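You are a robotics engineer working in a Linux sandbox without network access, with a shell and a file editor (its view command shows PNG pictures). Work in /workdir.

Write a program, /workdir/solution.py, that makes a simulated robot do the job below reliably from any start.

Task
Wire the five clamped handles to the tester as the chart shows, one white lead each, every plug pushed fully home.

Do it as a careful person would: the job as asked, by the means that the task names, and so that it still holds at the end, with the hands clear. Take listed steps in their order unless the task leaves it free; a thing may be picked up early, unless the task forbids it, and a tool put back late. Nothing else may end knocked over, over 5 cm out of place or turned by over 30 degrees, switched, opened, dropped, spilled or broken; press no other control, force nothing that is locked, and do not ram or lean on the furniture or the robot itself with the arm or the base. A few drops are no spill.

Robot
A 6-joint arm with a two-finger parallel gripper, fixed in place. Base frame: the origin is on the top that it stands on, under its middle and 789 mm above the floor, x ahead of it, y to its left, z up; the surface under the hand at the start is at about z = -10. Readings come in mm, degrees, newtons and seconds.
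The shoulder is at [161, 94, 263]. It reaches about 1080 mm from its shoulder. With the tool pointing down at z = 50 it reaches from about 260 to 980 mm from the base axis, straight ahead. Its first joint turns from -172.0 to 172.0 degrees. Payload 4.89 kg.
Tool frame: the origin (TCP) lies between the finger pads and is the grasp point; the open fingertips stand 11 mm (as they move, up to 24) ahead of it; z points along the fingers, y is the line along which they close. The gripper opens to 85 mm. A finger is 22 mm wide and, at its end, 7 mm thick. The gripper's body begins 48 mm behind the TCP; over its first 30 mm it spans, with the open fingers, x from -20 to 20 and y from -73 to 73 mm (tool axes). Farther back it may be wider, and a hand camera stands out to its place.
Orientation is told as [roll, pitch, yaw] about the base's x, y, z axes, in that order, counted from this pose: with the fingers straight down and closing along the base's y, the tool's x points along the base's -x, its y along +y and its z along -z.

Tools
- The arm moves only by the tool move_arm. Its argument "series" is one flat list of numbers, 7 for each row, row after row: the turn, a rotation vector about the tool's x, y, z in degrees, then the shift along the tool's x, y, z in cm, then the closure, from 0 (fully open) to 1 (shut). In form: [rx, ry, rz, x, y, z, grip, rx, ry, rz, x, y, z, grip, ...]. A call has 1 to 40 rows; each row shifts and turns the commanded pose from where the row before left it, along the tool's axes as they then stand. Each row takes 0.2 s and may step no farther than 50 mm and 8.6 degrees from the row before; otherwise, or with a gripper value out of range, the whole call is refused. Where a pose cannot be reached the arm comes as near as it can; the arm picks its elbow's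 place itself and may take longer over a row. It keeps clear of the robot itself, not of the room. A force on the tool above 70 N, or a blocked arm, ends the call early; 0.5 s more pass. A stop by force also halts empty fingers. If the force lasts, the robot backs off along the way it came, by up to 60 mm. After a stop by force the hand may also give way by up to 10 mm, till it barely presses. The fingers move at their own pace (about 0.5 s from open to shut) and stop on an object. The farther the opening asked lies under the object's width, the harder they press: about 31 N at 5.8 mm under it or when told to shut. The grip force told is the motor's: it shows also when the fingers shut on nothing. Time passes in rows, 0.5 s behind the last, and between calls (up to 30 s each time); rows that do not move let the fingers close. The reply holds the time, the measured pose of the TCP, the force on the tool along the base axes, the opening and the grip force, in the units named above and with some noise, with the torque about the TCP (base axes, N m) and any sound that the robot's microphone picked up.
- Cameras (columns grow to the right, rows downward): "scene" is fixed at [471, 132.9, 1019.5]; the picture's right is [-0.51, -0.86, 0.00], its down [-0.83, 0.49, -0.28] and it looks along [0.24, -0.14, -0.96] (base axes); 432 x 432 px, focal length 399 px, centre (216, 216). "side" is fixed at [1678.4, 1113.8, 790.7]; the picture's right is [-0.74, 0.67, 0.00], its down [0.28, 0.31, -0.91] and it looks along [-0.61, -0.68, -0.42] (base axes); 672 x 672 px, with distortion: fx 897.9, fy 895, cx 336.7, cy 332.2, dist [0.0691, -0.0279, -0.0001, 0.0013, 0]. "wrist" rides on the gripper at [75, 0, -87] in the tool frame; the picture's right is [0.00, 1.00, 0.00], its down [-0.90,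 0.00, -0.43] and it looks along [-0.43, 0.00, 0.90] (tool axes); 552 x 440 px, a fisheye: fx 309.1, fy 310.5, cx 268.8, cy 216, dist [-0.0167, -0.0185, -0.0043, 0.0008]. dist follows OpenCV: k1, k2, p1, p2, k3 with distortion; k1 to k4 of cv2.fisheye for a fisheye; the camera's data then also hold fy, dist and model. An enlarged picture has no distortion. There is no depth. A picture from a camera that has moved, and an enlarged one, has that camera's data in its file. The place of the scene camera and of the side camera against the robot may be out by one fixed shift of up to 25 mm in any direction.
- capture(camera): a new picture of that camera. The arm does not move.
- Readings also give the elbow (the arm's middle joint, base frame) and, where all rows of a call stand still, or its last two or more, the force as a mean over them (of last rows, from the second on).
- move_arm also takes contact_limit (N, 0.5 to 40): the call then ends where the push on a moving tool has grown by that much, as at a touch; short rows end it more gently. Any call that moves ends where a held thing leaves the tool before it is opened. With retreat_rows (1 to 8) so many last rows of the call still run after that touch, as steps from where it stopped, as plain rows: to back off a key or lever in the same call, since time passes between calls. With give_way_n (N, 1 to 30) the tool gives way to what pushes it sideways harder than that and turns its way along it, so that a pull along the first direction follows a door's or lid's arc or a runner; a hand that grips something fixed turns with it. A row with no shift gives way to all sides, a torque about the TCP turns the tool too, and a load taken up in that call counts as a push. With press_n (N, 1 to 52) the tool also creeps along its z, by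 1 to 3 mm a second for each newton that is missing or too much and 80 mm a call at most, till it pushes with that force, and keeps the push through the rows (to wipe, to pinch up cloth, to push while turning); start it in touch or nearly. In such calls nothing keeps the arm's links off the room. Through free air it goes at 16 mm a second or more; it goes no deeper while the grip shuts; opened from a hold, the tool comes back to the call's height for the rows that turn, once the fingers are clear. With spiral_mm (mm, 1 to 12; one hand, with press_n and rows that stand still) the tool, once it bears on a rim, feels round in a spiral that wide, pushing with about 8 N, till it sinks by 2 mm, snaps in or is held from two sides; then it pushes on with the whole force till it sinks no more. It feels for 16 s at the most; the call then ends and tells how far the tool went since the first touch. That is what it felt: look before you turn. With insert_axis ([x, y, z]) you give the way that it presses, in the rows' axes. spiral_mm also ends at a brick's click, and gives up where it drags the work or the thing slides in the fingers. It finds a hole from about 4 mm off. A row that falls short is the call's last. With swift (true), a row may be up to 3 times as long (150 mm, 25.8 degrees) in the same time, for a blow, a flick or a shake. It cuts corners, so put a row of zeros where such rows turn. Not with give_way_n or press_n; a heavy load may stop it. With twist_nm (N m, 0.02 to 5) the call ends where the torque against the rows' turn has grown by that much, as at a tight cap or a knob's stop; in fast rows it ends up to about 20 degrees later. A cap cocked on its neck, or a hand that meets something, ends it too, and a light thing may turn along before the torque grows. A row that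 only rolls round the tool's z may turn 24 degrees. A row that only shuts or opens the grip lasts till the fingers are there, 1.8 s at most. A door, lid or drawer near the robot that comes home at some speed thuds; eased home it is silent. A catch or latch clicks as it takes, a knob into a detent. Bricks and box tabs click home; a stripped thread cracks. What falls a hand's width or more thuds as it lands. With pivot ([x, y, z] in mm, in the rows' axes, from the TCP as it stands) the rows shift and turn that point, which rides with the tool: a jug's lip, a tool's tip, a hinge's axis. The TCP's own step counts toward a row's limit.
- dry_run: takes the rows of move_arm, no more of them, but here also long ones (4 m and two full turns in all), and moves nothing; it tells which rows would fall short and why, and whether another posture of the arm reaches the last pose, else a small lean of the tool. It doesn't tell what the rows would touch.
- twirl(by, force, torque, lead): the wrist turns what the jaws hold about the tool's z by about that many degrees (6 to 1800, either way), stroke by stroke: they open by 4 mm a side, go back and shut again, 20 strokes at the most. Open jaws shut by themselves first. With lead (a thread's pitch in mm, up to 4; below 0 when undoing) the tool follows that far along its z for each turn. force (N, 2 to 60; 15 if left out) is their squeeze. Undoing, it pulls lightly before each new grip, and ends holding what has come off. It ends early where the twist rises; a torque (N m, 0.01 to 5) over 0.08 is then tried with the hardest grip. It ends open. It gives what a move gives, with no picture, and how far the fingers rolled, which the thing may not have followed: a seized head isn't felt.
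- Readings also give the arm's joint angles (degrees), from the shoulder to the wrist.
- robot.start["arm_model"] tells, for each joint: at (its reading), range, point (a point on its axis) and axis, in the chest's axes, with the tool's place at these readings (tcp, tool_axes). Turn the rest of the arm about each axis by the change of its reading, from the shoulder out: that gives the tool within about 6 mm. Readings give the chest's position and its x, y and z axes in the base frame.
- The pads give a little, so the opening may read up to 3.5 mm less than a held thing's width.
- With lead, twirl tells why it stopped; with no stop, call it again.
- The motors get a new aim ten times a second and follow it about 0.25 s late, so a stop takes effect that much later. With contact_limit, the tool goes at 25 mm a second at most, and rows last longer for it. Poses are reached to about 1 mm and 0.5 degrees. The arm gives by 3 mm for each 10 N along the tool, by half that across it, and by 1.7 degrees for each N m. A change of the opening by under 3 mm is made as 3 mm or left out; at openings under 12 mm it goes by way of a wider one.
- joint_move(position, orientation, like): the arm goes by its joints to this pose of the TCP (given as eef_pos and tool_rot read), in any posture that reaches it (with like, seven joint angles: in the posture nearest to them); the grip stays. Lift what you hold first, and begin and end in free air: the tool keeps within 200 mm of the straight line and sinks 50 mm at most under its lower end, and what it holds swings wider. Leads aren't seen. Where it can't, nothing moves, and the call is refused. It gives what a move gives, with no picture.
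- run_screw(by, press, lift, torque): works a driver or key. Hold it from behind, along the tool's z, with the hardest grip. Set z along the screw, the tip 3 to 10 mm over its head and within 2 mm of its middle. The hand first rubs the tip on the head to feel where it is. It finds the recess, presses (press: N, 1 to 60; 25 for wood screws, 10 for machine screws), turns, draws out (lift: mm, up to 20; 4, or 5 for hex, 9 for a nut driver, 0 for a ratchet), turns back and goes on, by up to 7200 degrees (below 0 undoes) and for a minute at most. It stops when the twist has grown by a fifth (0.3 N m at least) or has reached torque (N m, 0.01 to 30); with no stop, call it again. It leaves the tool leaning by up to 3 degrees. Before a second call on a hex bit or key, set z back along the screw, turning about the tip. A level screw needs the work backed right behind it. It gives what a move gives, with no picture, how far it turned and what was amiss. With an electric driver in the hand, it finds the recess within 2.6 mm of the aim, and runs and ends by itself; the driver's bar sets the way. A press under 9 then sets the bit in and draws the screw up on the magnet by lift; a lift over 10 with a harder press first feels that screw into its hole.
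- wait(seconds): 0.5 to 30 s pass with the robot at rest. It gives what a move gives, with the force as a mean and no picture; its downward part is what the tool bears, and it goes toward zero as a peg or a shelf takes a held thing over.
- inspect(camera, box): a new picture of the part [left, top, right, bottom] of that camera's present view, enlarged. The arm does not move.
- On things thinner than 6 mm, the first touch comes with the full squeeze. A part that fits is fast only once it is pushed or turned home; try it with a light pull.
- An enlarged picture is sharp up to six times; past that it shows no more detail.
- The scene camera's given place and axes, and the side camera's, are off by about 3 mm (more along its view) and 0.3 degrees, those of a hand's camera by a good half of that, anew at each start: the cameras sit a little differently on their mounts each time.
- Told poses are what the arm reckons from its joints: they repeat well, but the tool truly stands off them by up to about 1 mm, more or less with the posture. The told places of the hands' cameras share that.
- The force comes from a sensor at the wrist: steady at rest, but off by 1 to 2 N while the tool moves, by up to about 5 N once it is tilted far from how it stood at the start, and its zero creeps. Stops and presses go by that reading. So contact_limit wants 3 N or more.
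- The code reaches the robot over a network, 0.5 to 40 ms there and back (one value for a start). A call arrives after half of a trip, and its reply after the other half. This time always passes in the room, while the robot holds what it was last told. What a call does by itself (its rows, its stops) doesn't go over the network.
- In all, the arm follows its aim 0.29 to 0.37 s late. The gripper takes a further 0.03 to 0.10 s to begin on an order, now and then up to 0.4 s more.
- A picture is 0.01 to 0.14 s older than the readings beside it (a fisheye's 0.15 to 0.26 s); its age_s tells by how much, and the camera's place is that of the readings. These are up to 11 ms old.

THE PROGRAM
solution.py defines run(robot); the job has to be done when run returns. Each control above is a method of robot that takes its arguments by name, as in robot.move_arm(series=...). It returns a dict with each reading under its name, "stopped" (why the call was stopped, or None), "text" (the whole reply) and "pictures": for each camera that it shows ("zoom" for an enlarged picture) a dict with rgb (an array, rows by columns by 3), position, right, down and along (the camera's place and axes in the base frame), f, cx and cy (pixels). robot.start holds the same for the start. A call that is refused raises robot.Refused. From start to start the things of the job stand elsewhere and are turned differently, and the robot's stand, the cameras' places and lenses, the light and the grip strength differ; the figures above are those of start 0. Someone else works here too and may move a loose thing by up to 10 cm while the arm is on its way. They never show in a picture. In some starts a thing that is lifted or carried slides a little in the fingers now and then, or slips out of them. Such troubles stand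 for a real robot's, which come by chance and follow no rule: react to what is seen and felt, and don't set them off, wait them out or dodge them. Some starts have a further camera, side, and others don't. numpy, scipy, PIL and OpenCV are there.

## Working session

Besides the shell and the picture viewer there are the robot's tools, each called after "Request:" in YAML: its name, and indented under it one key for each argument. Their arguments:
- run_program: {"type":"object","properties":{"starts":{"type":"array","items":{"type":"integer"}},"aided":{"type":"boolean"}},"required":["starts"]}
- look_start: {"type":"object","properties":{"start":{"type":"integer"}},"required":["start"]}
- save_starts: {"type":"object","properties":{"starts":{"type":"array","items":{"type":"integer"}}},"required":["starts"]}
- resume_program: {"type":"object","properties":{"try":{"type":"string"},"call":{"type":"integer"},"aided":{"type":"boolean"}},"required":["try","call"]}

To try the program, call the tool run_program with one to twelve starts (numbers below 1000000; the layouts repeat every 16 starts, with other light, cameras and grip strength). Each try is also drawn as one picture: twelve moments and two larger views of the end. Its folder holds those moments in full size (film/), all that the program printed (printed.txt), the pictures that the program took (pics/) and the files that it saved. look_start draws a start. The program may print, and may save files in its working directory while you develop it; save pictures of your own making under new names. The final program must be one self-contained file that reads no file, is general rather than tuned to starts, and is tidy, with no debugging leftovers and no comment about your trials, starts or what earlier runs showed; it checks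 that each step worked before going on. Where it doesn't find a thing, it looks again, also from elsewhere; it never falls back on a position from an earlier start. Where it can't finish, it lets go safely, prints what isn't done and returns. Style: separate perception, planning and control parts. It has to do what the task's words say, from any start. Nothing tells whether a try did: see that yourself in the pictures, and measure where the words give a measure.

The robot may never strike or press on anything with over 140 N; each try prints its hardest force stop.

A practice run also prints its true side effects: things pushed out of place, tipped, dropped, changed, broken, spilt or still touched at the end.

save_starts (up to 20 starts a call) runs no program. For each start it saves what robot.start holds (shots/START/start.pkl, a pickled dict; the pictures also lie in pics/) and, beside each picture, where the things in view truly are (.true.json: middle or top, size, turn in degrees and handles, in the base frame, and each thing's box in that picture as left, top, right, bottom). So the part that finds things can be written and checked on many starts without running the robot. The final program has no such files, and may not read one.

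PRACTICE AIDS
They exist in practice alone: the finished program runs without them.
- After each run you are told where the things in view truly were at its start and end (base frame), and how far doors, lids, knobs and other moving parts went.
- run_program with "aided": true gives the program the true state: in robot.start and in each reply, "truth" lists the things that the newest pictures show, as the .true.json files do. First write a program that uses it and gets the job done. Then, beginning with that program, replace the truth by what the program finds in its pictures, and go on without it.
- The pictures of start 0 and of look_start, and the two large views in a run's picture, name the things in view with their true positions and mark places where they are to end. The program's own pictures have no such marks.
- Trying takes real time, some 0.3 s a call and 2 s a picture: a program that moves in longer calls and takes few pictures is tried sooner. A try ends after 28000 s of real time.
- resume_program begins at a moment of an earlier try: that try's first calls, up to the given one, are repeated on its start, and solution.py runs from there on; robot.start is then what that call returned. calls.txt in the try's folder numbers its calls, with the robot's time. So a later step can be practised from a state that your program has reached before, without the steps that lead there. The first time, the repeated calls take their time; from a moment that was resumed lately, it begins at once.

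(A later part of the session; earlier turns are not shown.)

Request:
resume_program:
  try: "006_start0"
  call: 115
  aided: true

```text
start 0: the program ran to its end; ended at 242 s after 94 calls; force stops 0; side effects: bi lead4 a is still touched; picture: runs/008_start0/film.png
truly, at the start (base frame, mm): white lead middle [1054.0, 20.0, -7.0]; white plug middle [1013.0, 133.0, -3.0], turned -155.0 degrees; white plug middle [1017.0, 99.0, -3.0], turned -171.0 degrees; white lead middle [1014.0, -43.0, -7.0]; white plug middle [1001.0, 72.0, -3.0], turned -170.0 degrees; white plug middle [922.0, 7.0, -3.0], turned -111.0 degrees; white lead middle [919.0, 2.0, -5.0]; white plug middle [908.0, 120.0, -3.0], turned -150.0 degrees; white plug middle [836.0, 71.0, -3.0], turned -169.0 degrees; white lead middle [442.0, -88.0, -7.0]; white plug middle [467.0, 5.0, -3.0], turned -149.0 degrees; white plug middle [409.0, 10.0, -3.0], turned -174.0 degrees; white lead middle [339.0, 11.0, -6.0]; white plug middle [452.0, 50.0, -3.0], turned 120.0 degrees; white plug middle [393.0, 83.0, -3.0], turned 136.0 degrees; finished handle number eleven minus button middle [236.0, -380.0, 24.0], slid to -0.0 (shut 0.0, open 1.0)
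truly, at the end (base frame, mm): white lead middle [1054.0, 20.0, -7.0]; white plug middle [1013.0, 133.0, -3.0], turned -155.0 degrees; white plug middle [1017.0, 99.0, -3.0], turned -171.0 degrees; white lead middle [1014.0, -43.0, -7.0]; white plug middle [1001.0, 72.0, -3.0], turned -170.0 degrees; white plug middle [922.0, 7.0, -3.0], turned -111.0 degrees; white lead middle [919.0, 2.0, -5.0]; white plug middle [908.0, 120.0, -3.0], turned -150.0 degrees; white plug middle [836.0, 71.0, -3.0], turned -169.0 degrees; white lead middle [608.0, 7.0, 86.0]; white plug middle [727.0, -13.0, 71.0], turned -108.0 degrees; white plug middle [482.0, 91.0, 1.0], turned -122.0 degrees; white lead middle [765.0, 39.0, 20.0]; white plug middle [617.0, 76.0, -3.0], turned -84.0 degrees; white plug middle [786.0, -8.0, 57.0], turned 163.0 degrees
truly, parts that move: finished handle number eleven minus button slides from 0 (shut) to 1 (open) mm: -0 at the start, -0 to -0 on the way, -0 at the end
```

```bash
cd /workdir; cat runs/008*/log.txt | sed 's/^  #.*g 1/ g1/' | cut -c1-220
```

```text
TEST 0 [-0.58 -1.91  0.  ]
4 5 [ 0.43 -0.37 -3.97] [-0.6 -0.2  2.9] M [-0.02  0.02] [([725.0, -16.0, 61.0], -105.0, 1)]
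6 12 [ 0.46 -0.31 -4.21] [-2.6  2.8 11.2] M [-0.13 -0.01] [([725.0, -16.0, 61.0], -105.0, 1)]
8 20 [ 0.59 -0.09 -4.25] [-6.5  5.3 19.4] M [-0.11  0.08] [([725.0, -16.0, 61.0], -105.0, 0)]
TEST 0 [ 0.58  1.91 -0.  ]
4 5 [ 0.33 -0.61 -3.55] [-1.3  0.3  5.1] M [-0.03 -0.03] [([726.0, -13.0, 61.0], -105.0, 1)]
6 12 [ 0.02 -1.44 -4.09] [-4.4 -0.1 13.2] M [ 0.04 -0.05] [([726.0, -13.0, 61.0], -105.0, 1)]
8 20 [-0.48 -2.55 -6.91] [-5.  -0.4 16.5] M [-0.02 -0.08] [([725.0, -15.0, 58.0], -105.0, 1)]
TEST 0 [ 2.87 -0.87  0.  ]
4 5 [ 0.42 -1.54 -2.78] [-3.2  0.3  8.1] M [-0.03  0.02] [([728.0, -17.0, 62.0], -105.0, 0)]
6 12 [ 0.46 -1.63 -2.78] [-5.1  1.8 17.6] M [-0.02  0.03] [([728.0, -16.0, 62.0], -105.0, 0)]
8 20 [ 0.46 -1.56 -2.71] [-6.3  3.4 24.7] M [-0.02  0.06] [([728.0, -16.0, 62.0], -105.0, 1)]
TEST 5 0
4 5 [ 0.22 -2.09 -3.89] [-1.2  0.8  6.1] M [0.03 0.01] [([725.0, -18.0, 61.0], -105.0, 5)]
6 12 [ 0.42 -1.8  -4.23] [-3.3  2.4 14.1] M [-0.03  0.04] [([725.0, -18.0, 61.0], -105.0, 5)]
8 20 [ 0.62 -1.74 -4.27] [-4.4  4.  20.9] M [-0.05  0.06] [([725.0, -17.0, 60.0], -105.0, 5)]
10 28 [ 0.85 -1.63 -4.41] [-7.6  7.3 30.5] M [-0.06  0.15] [([725.0, -17.0, 60.0], -106.0, 4)]
 g12.0 ['heard: snap']
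12 35 [  0.47  -0.36 -11.2 ] [-5.1  8.9 23.1] M [-0.05  0.07] [([725.0, -16.0, 54.0], -106.0, 5)]
 g12.0 ['heard: pop']
TEST -5 0
4 5 [ 0.73 -2.21 -3.45] [-0.1  2.   6.6] M [-0.03 -0.01] [([726.0, -14.0, 61.0], -106.0, 6)]
6 12 [ 0.68 -2.18 -3.44] [-3.1  2.2 15.7] M [-0.02  0.03] [([727.0, -14.0, 61.0], -106.0, 6)]
8 20 [ 0.75 -2.26 -3.52] [-4.3  4.1 23.2] M [-0.06  0.07] [([727.0, -14.0, 61.0], -106.0, 6)]
10 28 [ 1.16 -2.32 -3.69] [-5.9  5.6 33. ] M [-0.06  0.1 ] [([727.0, -14.0, 61.0], -106.0, 6)]
12 35 [ 1.49 -2.35 -3.82] [-7.7  5.8 40.3] M [-0.04  0.1 ] [([727.0, -14.0, 61.0], -107.0, 7)]
13 42 [ 1.5  -2.01 -4.18] [-8.   8.4 44.6] M [-0.1   0.13] [([727.0, -14.0, 61.0], -107.0, 8)]
TEST 5 0
4 5 [ 0.27 -2.16 -4.04] [-1.9 -0.2  6. ] M [0.06 0.03] [([724.0, -16.0, 61.0], -107.0, 4)]
6 12 [ 0.42 -2.01 -4.26] [-2.7  1.9 12.7] M [-0.04  0.03] [([724.0, -15.0, 61.0], -107.0, 5)]
8 20 [ 0.65 -1.76 -4.66] [-6.1  5.3 22.8] M [0.   0.05] [([724.0, -15.0, 60.0], -107.0, 5)]
10 28 [ 1.16 -0.79 -8.16] [-4.7  7.8 21.6] M [0.1  0.03] [([724.0, -14.0, 57.0], -107.0, 4)]
 g12.0 ['heard: snap']
12 35 [  0.98  -0.73 -11.6 ] [-2.4  8.5 20.8] M [ 0.03 -0.09] [([724.0, -14.0, 53.0], -107.0, 4)]
 g12.0 ['heard: pop']
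TEST 10 0
4 5 [ 0.95 -2.43 -3.55] [-1.2  1.3  5.7] M [0.01 0.08] [([725.0, -20.0, 61.0], -107.0, 9)]
6 12 [ 0.96 -2.42 -3.58] [-3.6  1.6 14.4] M [0.04 0.1 ] [([725.0, -20.0, 61.0], -107.0, 9)]
8 20 [ 0.98 -2.48 -3.58] [-6.5  1.4 23.6] M [-0.02  0.13] [([725.0, -20.0, 61.0], -107.0, 9)]
10 28 [ 1.02 -2.51 -3.63] [-7.9  3.3 32.9] M [-0.04  0.15] [([725.0, -20.0, 61.0], -107.0, 8)]
12 35 [ 1.42 -2.55 -3.48] [-9.3  5.  41.8] M [-0.09  0.19] [([725.0, -20.0, 61.0], -108.0, 8)]
13 42 [ 1.68 -2.69 -3.53] [-10.6   4.8  46.3] M [-0.08  0.21] [([725.0, -20.0, 61.0], -108.0, 8)]
TEST -10 0
4 5 [ 0.71 -2.44 -4.28] [-0.5  0.2  4.7] M [ 0.02 -0.03] [([727.0, -13.0, 60.0], -108.0, 11)]
6 12 [ 0.76 -2.4  -4.34] [-2.9  2.2 13.6] M [-0.01 -0.01] [([727.0, -13.0, 60.0], -108.0, 11)]
8 20 [ 0.9  -0.99 -6.93] [-1.6  6.2 15.2] M [ 0.05 -0.07] [([727.0, -11.0, 58.0], -108.0, 11)]
10 28 [ 1.01 -1.21 -7.7 ] [-6.3  7.  22.3] M [ 0.01 -0.02] [([727.0, -12.0, 57.0], -108.0, 11)]
12 35 [ 0.62 -1.27 -8.45] [-7.8  8.2 29.2] M [ 0.12 -0.  ] [([727.0, -12.0, 56.0], -108.0, 11)]
13 42 [ 0.55 -1.33 -8.41] [-9.5  8.1 35.9] M [ 0.22 -0.01] [([727.0, -12.0, 56.0], -108.0, 12)]
14 48 [ 0.57 -1.34 -8.51] [-10.1   9.9  40.9] M [0.25 0.04] [([727.0, -12.0, 56.0], -108.0, 12)]
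15 54 [ 0.59 -1.52 -8.47] [-11.7   9.8  46. ] M [0.3  0.09] [([727.0, -12.0, 56.0], -108.0, 12)]
```

```bash
cd /workdir && ls -la . dev runs && wc -l dev/*.py
```

```text
.:
total 68
drwxr-xr-x  9 agent agent  4096 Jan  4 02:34 .
drwxr-xr-x 22 root  root   4096 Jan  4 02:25 ..
drwxr-xr-x  2 agent agent  4096 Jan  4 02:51 __pycache__
drwxr-xr-x  2 agent agent  4096 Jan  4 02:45 dev
drwxr-xr-x  2 agent agent  4096 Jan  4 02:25 pics
drwxr-xr-x 12 agent agent  4096 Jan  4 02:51 runs
drwxr-xr-x 18 agent agent  4096 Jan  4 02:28 shots
-rw-r--r--  1 agent agent 28250 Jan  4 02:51 solution.py
drwxr-xr-x  3 agent agent  4096 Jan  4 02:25 start0
drwxr-xr-x  2 agent agent  4096 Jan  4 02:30 v

dev:
total 120
drwxr-xr-x 2 agent agent  4096 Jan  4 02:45 .
drwxr-xr-x 9 agent agent  4096 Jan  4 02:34 ..
-rw-r--r-- 1 agent agent  4209 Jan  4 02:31 base.py
-rwxr-xr-x 1 agent agent   127 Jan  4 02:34 build.sh
-rw-r--r-- 1 agent agent  2469 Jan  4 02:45 dbg.py
-rw-r--r-- 1 agent agent   897 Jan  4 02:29 e1.py
-rw-r--r-- 1 agent agent  1386 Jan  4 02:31 e2.py
-rw-r--r-- 1 agent agent  2129 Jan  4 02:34 e3.py
-rw-r--r-- 1 agent agent  1335 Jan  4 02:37 e4.py
-rw-r--r-- 1 agent agent  4283 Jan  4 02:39 e5.py
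-rw-r--r-- 1 agent agent  1301 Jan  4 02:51 e6.py
-rw-r--r-- 1 agent agent   748 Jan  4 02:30 geo.py
-rw-r--r-- 1 agent agent 24480 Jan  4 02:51 lib.py
-rwxr-xr-x 1 agent agent   779 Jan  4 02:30 m.py
-rw-r--r-- 1 agent agent  2827 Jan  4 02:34 p0_head.py
-rw-r--r-- 1 agent agent  6385 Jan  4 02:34 p1_view.py
-rw-r--r-- 1 agent agent  2131 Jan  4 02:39 p2_rig.py
-rw-r--r-- 1 agent agent  4152 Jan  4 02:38 p4_kin.py
-rw-r--r-- 1 agent agent  6976 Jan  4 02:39 p5_plan.py
-rw-r--r-- 1 agent agent  2009 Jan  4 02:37 p6_ctl.py

runs:
total 48
drwxr-xr-x 12 agent agent 4096 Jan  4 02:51 .
drwxr-xr-x  9 agent agent 4096 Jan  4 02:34 ..
drwxr-xr-x  4 agent agent 4096 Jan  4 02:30 002_start0
drwxr-xr-x  4 agent agent 4096 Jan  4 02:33 003_start0
drwxr-xr-x  4 agent agent 4096 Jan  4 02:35 004_start0
drwxr-xr-x  4 agent agent 4096 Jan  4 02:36 004_start1
drwxr-xr-x  4 agent agent 4096 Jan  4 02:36 004_start2
drwxr-xr-x  4 agent agent 4096 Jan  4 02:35 004_start3
drwxr-xr-x  4 agent agent 4096 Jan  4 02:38 005_start0
drwxr-xr-x  4 agent agent 4096 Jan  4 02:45 006_start0
drwxr-xr-x  4 agent agent 4096 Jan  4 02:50 007_start0
drwxr-xr-x  4 agent agent 4096 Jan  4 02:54 008_start0
   92 dev/base.py
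   29 dev/dbg.py
   22 dev/e1.py
   35 dev/e2.py
   35 dev/e3.py
   25 dev/e4.py
   60 dev/e5.py
   15 dev/e6.py
   13 dev/geo.py
  537 dev/lib.py
   14 dev/m.py
   91 dev/p0_head.py
  142 dev/p1_view.py
   50 dev/p2_rig.py
   74 dev/p4_kin.py
  127 dev/p5_plan.py
   53 dev/p6_ctl.py
 1414 total
```

```bash
cd /workdir && cat dev/p0_head.py dev/p1_view.py dev/p2_rig.py
```

```text
"""Wire five clamped handles to the burn-in tester as the chart shows.

Lengths are in mm and angles in degrees; places are in the robot's base frame unless
they are called bench coordinates (see Bench).
"""
import itertools
from dataclasses import dataclass

import cv2
import numpy as np
from scipy import ndimage
from scipy.optimize import least_squares, linear_sum_assignment
from scipy.spatial.transform import Rotation

# ======================================================================================
# Geometry
# ======================================================================================

UP = np.array([0.0, 0.0, 1.0])
TOOL_DOWN = np.diag([-1.0, 1.0, -1.0])


def unit(v):
    v = np.asarray(v, float)
    return v / np.maximum(np.linalg.norm(v, axis=-1, keepdims=True), 1e-12)


def norm(v):
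    return np.linalg.norm(v, axis=-1)


def level(v):
    """The horizontal part of a vector."""
    return np.asarray(v, float) * [1.0, 1.0, 0.0]


def turn(axis, degrees):
    return Rotation.from_rotvec(unit(axis) * np.radians(degrees)).as_matrix()


def angle_between(a, b):
    return float(np.degrees(np.arccos(np.clip(unit(a) @ unit(b), -1, 1))))


def axes_from(z, x):
    """Right-handed axes with this z, and with x as near to the given one as can be."""
    z = unit(z)
    x = unit(np.asarray(x, float) - z * np.dot(x, z))
    return np.column_stack([x, np.cross(z, x), z])


@dataclass
class Pose:
    """A place p with axes R (as columns)."""
    p: np.ndarray
    R: np.ndarray

    def world(self, points):
        return np.asarray(points, float) @ self.R.T + self.p

    def local(self, points):
        return (np.asarray(points, float) - self.p) @ self.R

    def shifted(self, by):
        return Pose(self.p + by, self.R)

    def carrying(self, other):
        return Pose(self.world(other.p), self.R @ other.R)

    def inverse(self):
        return Pose(-self.p @ self.R, self.R.T)

    def turn_to(self, other):
        """The rotation vector (degrees, own axes) that leads to the other pose's axes."""
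        return Rotation.from_matrix(self.R.T @ other.R).as_rotvec(degrees=True)


def pose_with(point, at, R):
    """The pose with axes R whose own point lies at a given place."""
    return Pose(np.asarray(at, float) - R @ point, R)


def between(a, b, step, degrees, pivot=(0.0, 0.0, 0.0)):
    """Even steps from pose a (left out) to pose b; the pivot goes in a straight line."""
    start, end, rotation = a.world(pivot), b.world(pivot), a.turn_to(b)
    count = max(1, int(np.ceil(max(norm(end - start) / step, norm(rotation) / degrees))))
    shares = np.arange(1, count + 1) / count
    turns = Rotation.from_rotvec(np.outer(shares, rotation), degrees=True).as_matrix()
    return [pose_with(pivot, start + s * (end - start), a.R @ t) for s, t in zip(shares, turns)]


# ======================================================================================
# Perception
# ======================================================================================

class View:
    """A picture together with the camera that took it."""

    def __init__(self, picture, correction=None):
        self.rgb = np.ascontiguousarray(picture["rgb"], dtype=np.uint8)
        axes = np.column_stack([picture["right"], picture["down"], picture["along"]])
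        self.told = Pose(np.array(picture["position"], float),
                         Rotation.from_matrix(axes).as_matrix())
        self.pose = self.told.carrying(correction) if correction else self.told
        self.focal = np.array([picture["f"], picture.get("fy", picture["f"])], float)
        self.centre = np.array([picture["cx"], picture["cy"]], float) - 0.5
        self.fisheye = picture["dist"] if picture.get("model") == "fisheye" else None
        self.size = np.array(self.rgb.shape[1::-1])

    def pixels_of(self, local):
        """Pixels of points given in the camera's axes."""
        if self.fisheye is None:
            scale = 1 / np.maximum(local[..., 2], 1e-3)
        else:
            radius = np.maximum(norm(local[..., :2]), 1e-9)
            theta = np.minimum(np.arctan2(radius, local[..., 2]), 1.4)
            bend = sum(k * theta ** (2 * i + 2) for i, k in enumerate(self.fisheye))
            scale = theta * (1 + bend) / radius
        return self.centre + self.focal * local[..., :2] * scale[..., None]

    def project(self, points):
        return self.pixels_of(self.pose.local(points))

    def shows(self, points, margin=0):
        pixels = self.project(points)
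        return np.all((pixels >= margin) & (pixels <= self.size - 1 - margin), axis=-1)

    def rays(self, pixels):
        """Directions through pixels of a picture without distortion."""
        flat = (np.asarray(pixels, float) - self.centre) / self.focal
        return unit(np.concatenate([flat, np.ones_like(flat[..., :1])], -1) @ self.pose.R.T)

    def at_height(self, pixels, z):
        rays = self.rays(pixels)
        return self.pose.p + rays * (z - self.pose.p[2]) / np.minimum(rays[..., 2:], -1e-3)

    def colours(self, points):
        """The picture's colours at a two-dimensional array of points."""
        pixels = np.clip(self.project(points), -9, 9999).astype(np.float32)
        return cv2.remap(self.rgb, pixels[..., 0], pixels[..., 1], cv2.INTER_LINEAR)


def triangulate(views, pixels):
    """The point nearest to the rays through one pixel of each view."""
    across = [np.eye(3) - np.outer(ray, ray)
              for ray in (view.rays(pixel) for view, pixel in zip(views, pixels))]
    return np.linalg.solve(sum(across), sum(a @ view.pose.p for a, view in zip(across, views)))


def saturation(rgb):
    rgb = np.asarray(rgb, float)
    return 1 - rgb.min(-1) / np.maximum(rgb.max(-1), 1)


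# ---- sockets -------------------------------------------------------------------------

@dataclass
class Spot:
    """A dark, level, round spot; place and radius are those at 100 mm under the camera."""
    pixel: np.ndarray
    place: np.ndarray
    radius: float
    surround: np.ndarray


def round_spots(view):
    """All dark spots that are circles when seen from straight above."""
    height = view.pose.p[2] - 100
    gain = 2
    value = cv2.resize(cv2.GaussianBlur(view.rgb.max(2), (0, 0), 0.6), None, fx=gain, fy=gain,
                       interpolation=cv2.INTER_CUBIC)
    groups = []
    for threshold in range(50, 240, 12):
        outlines, family = cv2.findContours((value < threshold).astype(np.uint8),
                                            cv2.RETR_CCOMP, cv2.CHAIN_APPROX_NONE)
        for i, outline in enumerate(outlines):
            if family[0, i, 3] >= 0 or not 18 <= len(outline) <= 1500:
                continue
            pixels = (outline[:, 0] + 0.5) / gain - 0.5
            if view.rays(pixels[0])[2] > -0.25:
                continue
            rim = view.at_height(pixels, height)[:, :2]
            mean = rim.mean(0)
            fit = np.linalg.lstsq(np.column_stack([2 * (rim - mean), np.ones(len(rim))]),
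                                  norm(rim - mean) ** 2, rcond=None)[0]
            centre = mean + fit[:2]
            radii = norm(rim - centre)
            if radii.std() > 0.075 * radii.mean():
                continue
            circle = np.append(centre, radii.mean())
            group = next((g for g in groups if norm(g[-1][:2] - centre) < 0.4 * circle[2]
                          and circle[2] < 1.4 * g[-1][2]), None)
            if group is None:
                groups.append([circle])
            else:
                group.append(circle)
    spots = []
    angles = np.linspace(0, 2 * np.pi, 24, endpoint=False)
    ring = np.column_stack([np.cos(angles), np.sin(angles), 0 * angles])
    for group in groups:
        if len(group) >= 2:
            x, y, radius = np.median(group, axis=0)
            place = np.array([x, y, height])
            surround = np.median(view.colours((place + 1.75 * radius * ring)[None])[0], axis=0)
            spots.append(Spot(view.project(place), place, radius, surround))
    return spots


def row_of_five(spots, pitch_in_radii):
    """The straightest evenly spaced row of five like spots, or None."""
    best, best_error = None, 0.12
    places = np.array([s.place for s in spots])
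    radii = np.array([s.radius for s in spots])
    for a, b in itertools.combinations(spots, 2):
        pitch, radius = norm(a.place - b.place) / 4, (a.radius + b.radius) / 2
        if not pitch_in_radii[0] < pitch / radius < pitch_in_radii[1]:
            continue
        misses = norm(np.linspace(a.place, b.place, 5)[:, None] - places) / pitch
        misses[:, np.abs(np.log(radii / radius)) > 0.3] = 1
        error = misses.min(1).max()
        if error < best_error:
            best, best_error = [spots[i] for i in misses.argmin(1)], error
    return best


def socket_rows(view):
    """The tester's row of ports and the row of the handles' sockets; None where unseen."""
    spots = round_spots(view)
    on_white = [s for s in spots if saturation(s.surround) < 0.22 and s.surround.min() > 110]
    on_colour = [s for s in spots if saturation(s.surround) > 0.12 and s.surround.max() > 90]
    return row_of_five(on_white, (5, 11)), row_of_five(on_colour, (12, 26))


# ---- the rig -------------------------------------------------------------------------

PORT_HEIGHT = 50.0


class Bench(Pose):
    """Bench coordinates: the origin is on the top under the middle port, x runs along the
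    ports away from the robot, y from the handles towards the bench's front edge."""

    @classmethod
    def under(cls, ports):
        middle = np.mean(ports, axis=0)
        along = unit(level(ports[0] - ports[-1]))
        return cls(middle - PORT_HEIGHT * UP, axes_from(UP, along * np.sign(along @ middle)))


def survey_sockets(views, bench):
    """Fits the ten sockets and the hand camera's mounting error to several views.

    Returns the ports and the handles' sockets, each from left to right as read from the front,
    the handles' colours and the camera's correction; None if the views do not settle them.
    """
    sightings = [[] for _ in range(10)]
    for view in views:
        for first, row in zip((0, 5), socket_rows(view)):
            for i, spot in enumerate(sorted(row or [], key=lambda s: -s.place @ bench.R[:, 0])):
                sightings[first + i].append((view, spot))
    if min(map(len, sightings)) < 3:
        return None

    def unpack(x):
        return Pose(x[:3], Rotation.from_rotvec(x[3:6], degrees=True).as_matrix()), \
            x[6:].reshape(-1, 3)

    def misses(x):
        correction, sockets = unpack(x)
        pixels = [view.pixels_of(view.told.carrying(correction).local(socket)) - spot.pixel
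                  for socket, seen in zip(sockets, sightings) for view, spot in seen]
        return np.concatenate([np.ravel(pixels) / 0.5, x[:3] / 2.0, x[3:6] / 0.2])

    guess = [triangulate([view for view, _ in seen], [spot.pixel for _, spot in seen])
             for seen in sightings]
    fit = least_squares(misses, np.concatenate([np.zeros(6), np.ravel(guess)]), loss="soft_l1")
    if np.median(np.abs(fit.fun)) > 1.5:
        return None
    correction, sockets = unpack(fit.x)
    colours = [np.median([spot.surround for _, spot in seen], axis=0) for seen in sightings[5:]]
    return sockets[:5], sockets[5:], np.array(colours), correction
```

```bash
cd /workdir && cat dev/p4_kin.py dev/p5_plan.py dev/p6_ctl.py dev/dbg.py dev/build.sh dev/m.py
```

```text
# ======================================================================================
# Planning
# ======================================================================================

FINGER_TIP = 23.5
CAMERA_MOUNT = Pose(np.array([75.0, 0.0, -87.0]), axes_from([-0.4294, 0, 0.9031], [0, 1, 0]))


def hand_balls(opening):
    """Balls (x, y, z, radius; tool axes) that cover the hand, but for the fingers' ends."""
    half = opening / 2
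    back = np.interp(opening, [25, 55, 85], [0, 3, 12])
    pairs = [(x, half + 6, z - back, 8) for x in (-5, 5) for z in (4, -8)]
    pairs += [(0, half + 8, -26 - back, 16), (0, half + 22, -34 - back, 14),
              (0, half / 2 + 38, -53 - back, 15), (0, half / 4 + 52, -73 - back, 15)]
    middle = [(0, 0, -76, 28), (0, 0, -102, 40), (0, 0, -130, 42), (0, 0, -160, 42),
              (0, 0, -190, 44), (-40, 0, -106, 25), (82, 0, -103, 20), (55, 0, -120, 14)]
    return np.array(pairs + [(x, -y, z, r) for x, y, z, r in pairs] + middle, float)


class Kinematics:
    """The arm's geometry, in the elbow-up posture that it starts in."""

    def __init__(self, reading):
        model = reading["arm_model"]
        point, axis = np.array(model["point"]), np.array(model["axis"])
        self.root = point[0] + reading["chest position"]
        sides = (point - point[0]) @ axis[1]
        flat = point - np.outer(sides, axis[1])
        self.upper_side, self.fore_side, self.wrist_side = sides[[1, 3, 6]]
        self.upper, self.fore = norm(flat[3] - flat[1]), norm(flat[4] - flat[3])
        self.neck = abs((point[6] - point[5]) @ axis[5])
        self.hand = abs((model["tcp"] - point[5]) @ axis[6])
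        self.limits = np.delete(np.array(model["range"]), 2, axis=0)

    def solve(self, places, axes):
        """For many tool poses: joint angles, and balls round the wrist and the long links."""
        x_tool, y_tool, z_tool = axes.transpose(2, 0, 1)
        wrist = places - self.hand * z_tool
        x, y, _ = (wrist - self.root).T
        swing = np.arctan2(y, x) - np.arcsin(np.minimum(self.wrist_side / np.hypot(x, y), 1))
        out = np.column_stack([np.cos(swing), np.sin(swing), 0 * swing])
        left = np.column_stack([-np.sin(swing), np.cos(swing), 0 * swing])
        pitch = np.arctan2(-(z_tool * out).sum(1), -z_tool[:, 2])
        neck = out * np.cos(pitch)[:, None] - np.outer(np.sin(pitch), UP)
        corner = wrist - self.neck * neck
        far, high = ((corner - self.root) * out).sum(1), corner[:, 2] - self.root[2]
        bend = np.arccos(np.clip((far ** 2 + high ** 2 - self.upper ** 2 - self.fore ** 2)
                                 / (2 * self.upper * self.fore), -1, 1))
        lift = np.arctan2(far, high) - np.arctan2(self.fore * np.sin(bend),
                                                  self.upper + self.fore * np.cos(bend))
        joints = np.degrees(np.column_stack([
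            swing, lift, bend, lift + bend - pitch,
            np.arccos(np.clip((z_tool * left).sum(1), -1, 1)),
            np.arctan2((y_tool * neck).sum(1), -(x_tool * neck).sum(1))]))
        elbow = self.root + self.upper * (out * np.sin(lift)[:, None] + np.outer(np.cos(lift), UP))
        fore_end = corner - (self.wrist_side - self.fore_side) * left
        shoulder = self.root + self.upper_side * left

        def chain(*links):
            return np.concatenate([
                np.pad(np.linspace(a, b, count, axis=1), ((0, 0), (0, 0), (0, 1)),
                       constant_values=radius) for a, b, count, radius in links], axis=1)

        wrist_balls = chain((wrist + 25 * z_tool, wrist - 25 * z_tool, 2, 46),
                            (wrist - 40 * neck, corner - 25 * neck, 3, 46),
                            (corner - 45 * left, fore_end - 25 * left, 4, 46))
        link_balls = chain((fore_end + 60 * unit(elbow - fore_end), elbow, 8, 46),
                           (shoulder, elbow + self.upper_side * left, 9, 56),
                           (self.root + 0 * left, shoulder + 15 * left, 4, 70),
                           (self.root + 0 * left, self.root + 0 * left - 140 * UP, 3, 76))
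        return joints, wrist_balls, link_balls


class Workspace:
    """Knows what the arm must keep clear of, and finds ways through it."""

    def __init__(self, kinematics, bench):
        self.kinematics, self.bench = kinematics, bench
        chart = bench.carrying(Pose(np.array([-303.0, -115.0, 25.0]), turn([1, 0, 0], 12)))
        self.boxes = [(Pose(frame.world(np.add(low, high) / 2), frame.R),
                       np.subtract(high, low) / 2) for frame, low, high in (
            (bench, (-900, -900, -60), (440, 170, 0)),          # top
            (bench, (-155, -22, 0), (155, 52, 50)),             # tester
            (bench, (-155, -126, 0), (155, -78, 47)),           # clamp
            (bench, (-136, -118, 0), (136, -86, 181)),          # handles
            (chart, (-127, -8, -25), (127, 2, 254)),
            (bench, (-900, -500, 0), (440, -150, 18)),          # conveyor
            (bench, (300, -177, 0), (335, -148, 45)),           # its light barrier
            (bench, (370, -500, 0), (440, -150, 60)),           # its end stop
            (bench, (-690, -260, 0), (-590, -150, 1500)),       # mast beside the robot
            (Pose(np.zeros(3), np.eye(3)), (-155, -320, 0), (155, 132, 95)))]   # robot's plate
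        self.cords = np.zeros((0, 3))

    def distance(self, points):
        """How far points are from the fixed things."""
        gaps = []
        for frame, half in self.boxes:
            over = np.abs(frame.local(points)) - half
            gaps.append(norm(np.maximum(over, 0)) + np.minimum(over.max(-1), 0))
        return np.min(gaps, axis=0)

    def room(self, poses, opening):
        """For each pose: the room to spare from fixed things, from the robot itself and from
        the joints' ends (under 0: not allowed), and the room from plugged-in cords."""
        places, axes = np.array([q.p for q in poses]), np.array([q.R for q in poses])
        joints, wrist, links = self.kinematics.solve(places, axes)
        low, high = self.kinematics.limits.T
        play = np.minimum(joints - np.maximum(low + 4, [-180, -90, 16, -90, 20, -180]),
                          np.minimum(high - 4, [180, 120, 153, 240, 158, 180]) - joints)
        hand = np.tile(hand_balls(opening), (len(poses), 1, 1))
        hand[..., :3] = places[:, None] + hand[..., :3] @ axes.transpose(0, 2, 1)
        arm = np.concatenate([wrist, links[:, :17]], axis=1)

        def apart(a, b):
            return (norm(a[:, :, None, :3] - b[:, None, :, :3])
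                    - a[:, :, None, 3] - b[:, None, :, 3]).min((1, 2))

        fixed = np.min([3 * play.min(1), apart(hand, links) - 15,
                        apart(wrist[:, :5], links[:, 8:]) - 25,
                        (self.distance(hand[..., :3]) - 1.15 * hand[..., 3]).min(1),
                        (self.distance(arm[..., :3]) - arm[..., 3]).min(1) - 8], axis=0)
        if not len(self.cords):
            return fixed, np.full(len(poses), 500.0)
        cords = np.pad(self.cords, ((0, 0), (0, 1)))[None]
        return fixed, apart(np.concatenate([hand, wrist, links[:, :5]], axis=1), cords)

    def sweep(self, stations, step):
        """Rows through the stations' places. The fingers' direction changes evenly between
        stations, and so does the last joint, which therefore never runs into its ends."""
        def rolls(poses):
            return self.kinematics.solve(np.array([q.p for q in poses]),
                                         np.array([q.R for q in poses]))[0][:, 5]

        rows = []
        for a, b in zip(stations, stations[1:]):
            first, last = rolls([a, b])
            count = int(max(norm(b.p - a.p) / step, norm(a.turn_to(b)) / 8)) + 1
            while True:
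                shares = np.arange(1, count + 1) / count
                leg = [Pose(a.p + s * (b.p - a.p),
                            axes_from((1 - s) * a.R[:, 2] + s * b.R[:, 2], [1, 0, 0]))
                       for s in shares]
                wanted = first + shares * (last - first)
                leg = [Pose(q.p, q.R @ turn(UP, miss)) for q, miss in zip(leg, wanted - rolls(leg))]
                widest = max(norm(q.turn_to(r)) for q, r in zip([a] + leg, leg))
                if widest < 8.4 or count > 150:
                    break
                count = int(count * widest / 8.2) + 1
            rows += leg
        return rows

    def way(self, start, goal, opening, step=45.0):
        """A clear way as rows: straight if it can be, else by a rise. None if there is none."""
        ends = self.room([start, goal], opening)
        best, least = None, np.inf
        heights = [None] + [self.bench.p[2] + z for z in (120, 200, 290, 350, 420)]
        for height, aside in itertools.product(heights, (0, 1, 2)):
            stations = [start, goal]
            if height is not None:
                stations[1:1] = [self.within_reach(q.shifted(UP * (height - q.p[2])), opening)
                                 for q in (start, goal) if q.p[2] < height - 5]
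            if aside:
                at = 1 + (height is not None and start.p[2] < height - 5)
                leg = self.sweep(stations[at - 1:at + 1], 45.0)
                middle = leg[len(leg) // 2]
                place = self.bench.local(middle.p)
                place[:2] = np.clip(place[0], -170, 120), (place[1], 130)[aside - 1]
                stations.insert(at, Pose(self.bench.world(place), axes_from(-UP, middle.R[:, 0])))
            length = sum(norm(a.p - b.p) for a, b in zip(stations, stations[1:]))
            if length >= least:
                continue
            rows = self.sweep(stations, 20.0)
            fixed, cords = self.room(rows, opening)
            if fixed.min() < min(0, ends[0].min() - 1):
                continue
            away = np.array([[norm(q.p - end.p) for end in (start, goal)] for q in rows])
            tight = np.minimum((ends[0] + 0.2 * away).min(1), 18) - fixed
            brush = np.minimum((ends[1] + 0.2 * away).min(1), 35) - cords
            cost = length + 40 * max(tight.max(), 0) + 25 * max(brush.max(), 0)
            if cost < least:
                best, least = stations, cost
        return best and self.sweep(best, step)

    def within_reach(self, pose, opening):
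        """The pose, drawn in towards the robot as far as the arm's length demands."""
        inward = -unit(level(pose.p))
        poses = [pose.shifted(inward * by) for by in range(0, 200, 10)]
        joints = self.kinematics.solve(np.array([q.p for q in poses]),
                                       np.array([q.R for q in poses]))[0]
        return poses[int(np.argmax(joints[:, 2] > 22))]


def plug_in_hand(pitch):
    """How a plug sits in the tool once it is taken off the top with the fingers pitched
    by that much towards its pin. The plug's own x runs along its pin."""
    axes = turn([0, 1, 0], -pitch) @ np.diag([1.0, -1.0, -1.0])
    ahead = 22 * np.cos(np.radians(pitch)) - 9.0
    return Pose(np.array([-11.0, 0.0, FINGER_TIP]) + axes @ [ahead, 0.0, 5.0], axes)


# ======================================================================================
# Control
# ======================================================================================

FULL_OPENING = 85.0


class Setback(Exception):
    """A step did not work as planned."""


class Arm:
    """Moves the tool and keeps track of the commanded pose, from which all rows count."""

    def __init__(self, robot):
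        self.robot = robot
        self.note(robot.start)
        self.aim = self.pose
        self.closure = float(np.clip(1 - self.gap / FULL_OPENING, 0, 1))

    def note(self, reply):
        tilt = Rotation.from_euler("xyz", reply["tool_rot"], degrees=True).as_matrix()
        self.pose = Pose(np.array(reply["eef_pos"], float), tilt @ TOOL_DOWN)
        self.force = np.array(reply["force"], float)
        self.gap = reply["finger_gap"]
        self.reply = reply

    def follow(self, poses, still=0, **options):
        """Goes through the poses, one row each; returns why it stopped, or None."""
        poses = list(poses)
        poses += [poses[-1] if poses else self.aim] * still
        for first in range(0, len(poses), 40):
            series, last = [], self.aim
            for pose in poses[first:first + 40]:
                series += [*last.turn_to(pose), *(last.local(pose.p) / 10), self.closure]
                last = pose
            self.note(self.robot.move_arm(series=np.round(series, 5).tolist(), **options))
            stopped = self.reply["stopped"]
            if "out of reach" in self.reply["text"]:
                stopped = "out of reach"
            self.aim = self.pose if stopped or "press_n" in options else last
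            if stopped:
                return stopped
        return None

    def straight(self, goal, step=40.0, degrees=8.0, **options):
        return self.follow(between(self.aim, goal, step, degrees), **options)

    def set_jaws(self, opening):
        self.closure = 1 - opening / FULL_OPENING
        self.follow([], still=1)


import pickle, time
np.set_printoptions(precision=2, suppress=True, linewidth=200)
import builtins
def print(*a):
    with open('log.txt', 'a') as f: builtins.print(*a, file=f)
class Spy:
    def __init__(s, r, verbose=True): s.r = r; s.start = r.start; s.Refused = r.Refused; s.n = 0; s.last = r.start; s.verbose = verbose; s.t0 = time.time(); s.tag = ''; s.truth = r.start.get('truth'); pickle.dump(r.start, open('start.pkl', 'wb'))
    def __getattr__(s, name):
        f = getattr(s.r, name)
        def g(**kw):
            t = time.time(); rep = f(**kw); s.n += 1
            if rep.get('truth') is not None: s.truth = rep['truth']
            if name in ('inspect', 'capture'):
                pic = dict(list(rep['pictures'].values())[0]); pic['rgb'] = np.array(pic['rgb']); pic['truth'] = rep.get('truth'); pic['kw'] = kw
                pic['reading'] = {k: s.last.get(k) for k in ('eef_pos', 'tool_rot', 'finger_gap', 'joint angles', 't')}
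                pickle.dump(pic, open('s%03d_%s%s.pkl' % (s.n, kw['camera'], s.tag), 'wb'))
            elif 'eef_pos' in rep:
                s.last = rep
                extra = [l.split('; the commanded')[0].replace('the force on the tool changed by as much as was asked', 'touch') for l in rep['text'].split('\n') if l.split(':')[0] not in ('t', 'eef_pos', 'tool_rot', 'force', 'moment', 'finger_gap', 'grip_force', 'joint angles', 'elbow', 'mean force', 'stops so far', 'hardest press of base, trunk or arm so far', 'chest position', 'chest axes', "joints allow a turn about the tool's z of")]
                if s.verbose or extra: print('  #%d t%.1f r%.0f n%d' % (s.n, rep['t'], time.time() - s.t0, len(kw.get('series', [])) // 7), {k: v for k, v in kw.items() if k not in ('series', 'insert_axis')} or '', rep['eef_pos'], rep['tool_rot'], 'F', rep['force'], 'M', rep['moment'], 'g', rep['finger_gap'], extra or '')
            return rep
        return g
    def plugs(s): return [(t['centre'], t['yaw'], t.get('tilt', 0)) for t in s.truth or [] if t['name'] == 'white plug']
    def side(s, P, half, cam='side'):
        if not hasattr(s, 'cams') or not isinstance(s.cams, dict): s.cams = {}
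        if cam not in s.cams: s.cams[cam] = View(s.start['pictures'].get(cam) or s.r.capture(camera=cam)['pictures'][cam])
        v = s.cams[cam]; u, w = np.clip(v.project(P), half, v.size - half)
        return s.inspect(camera=cam, box=[int(u - half), int(w - half), int(u + half), int(w + half)])
Spy.cams = None
#!/bin/bash
cd /workdir; cat dev/p[0-9]*.py > dev/lib.py; cat dev/lib.py "$@" > solution.py; python3 -m py_compile solution.py
#!/usr/bin/env python3
"""montage: m.py out cols size files..."""
import sys,cv2,numpy as np,pickle,os
out,cols,size=sys.argv[1],int(sys.argv[2]),int(sys.argv[3])
ims=[]
for f in sys.argv[4:]:
    im=pickle.load(open(f,'rb'))['rgb'][:,:,::-1].copy() if f.endswith('.pkl') else cv2.imread(f)
    s=size/max(im.shape[:2]); im=cv2.resize(im,None,fx=s,fy=s,interpolation=cv2.INTER_AREA if s<1 else cv2.INTER_CUBIC)
    cv2.putText(im,os.path.basename(f)[:-4],(3,14),0,0.45,(0,255,255),1)
    ims.append(im)
H=max(i.shape[0] for i in ims); W=max(i.shape[1] for i in ims)
ims=[np.pad(i,((0,H-i.shape[0]),(0,W-i.shape[1]),(0,0))) for i in ims]
while len(ims)%cols: ims.append(np.zeros_like(ims[0]))
cv2.imwrite(out,np.vstack([np.hstack(ims[i:i+cols]) for i in range(0,len(ims),cols)]))
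```

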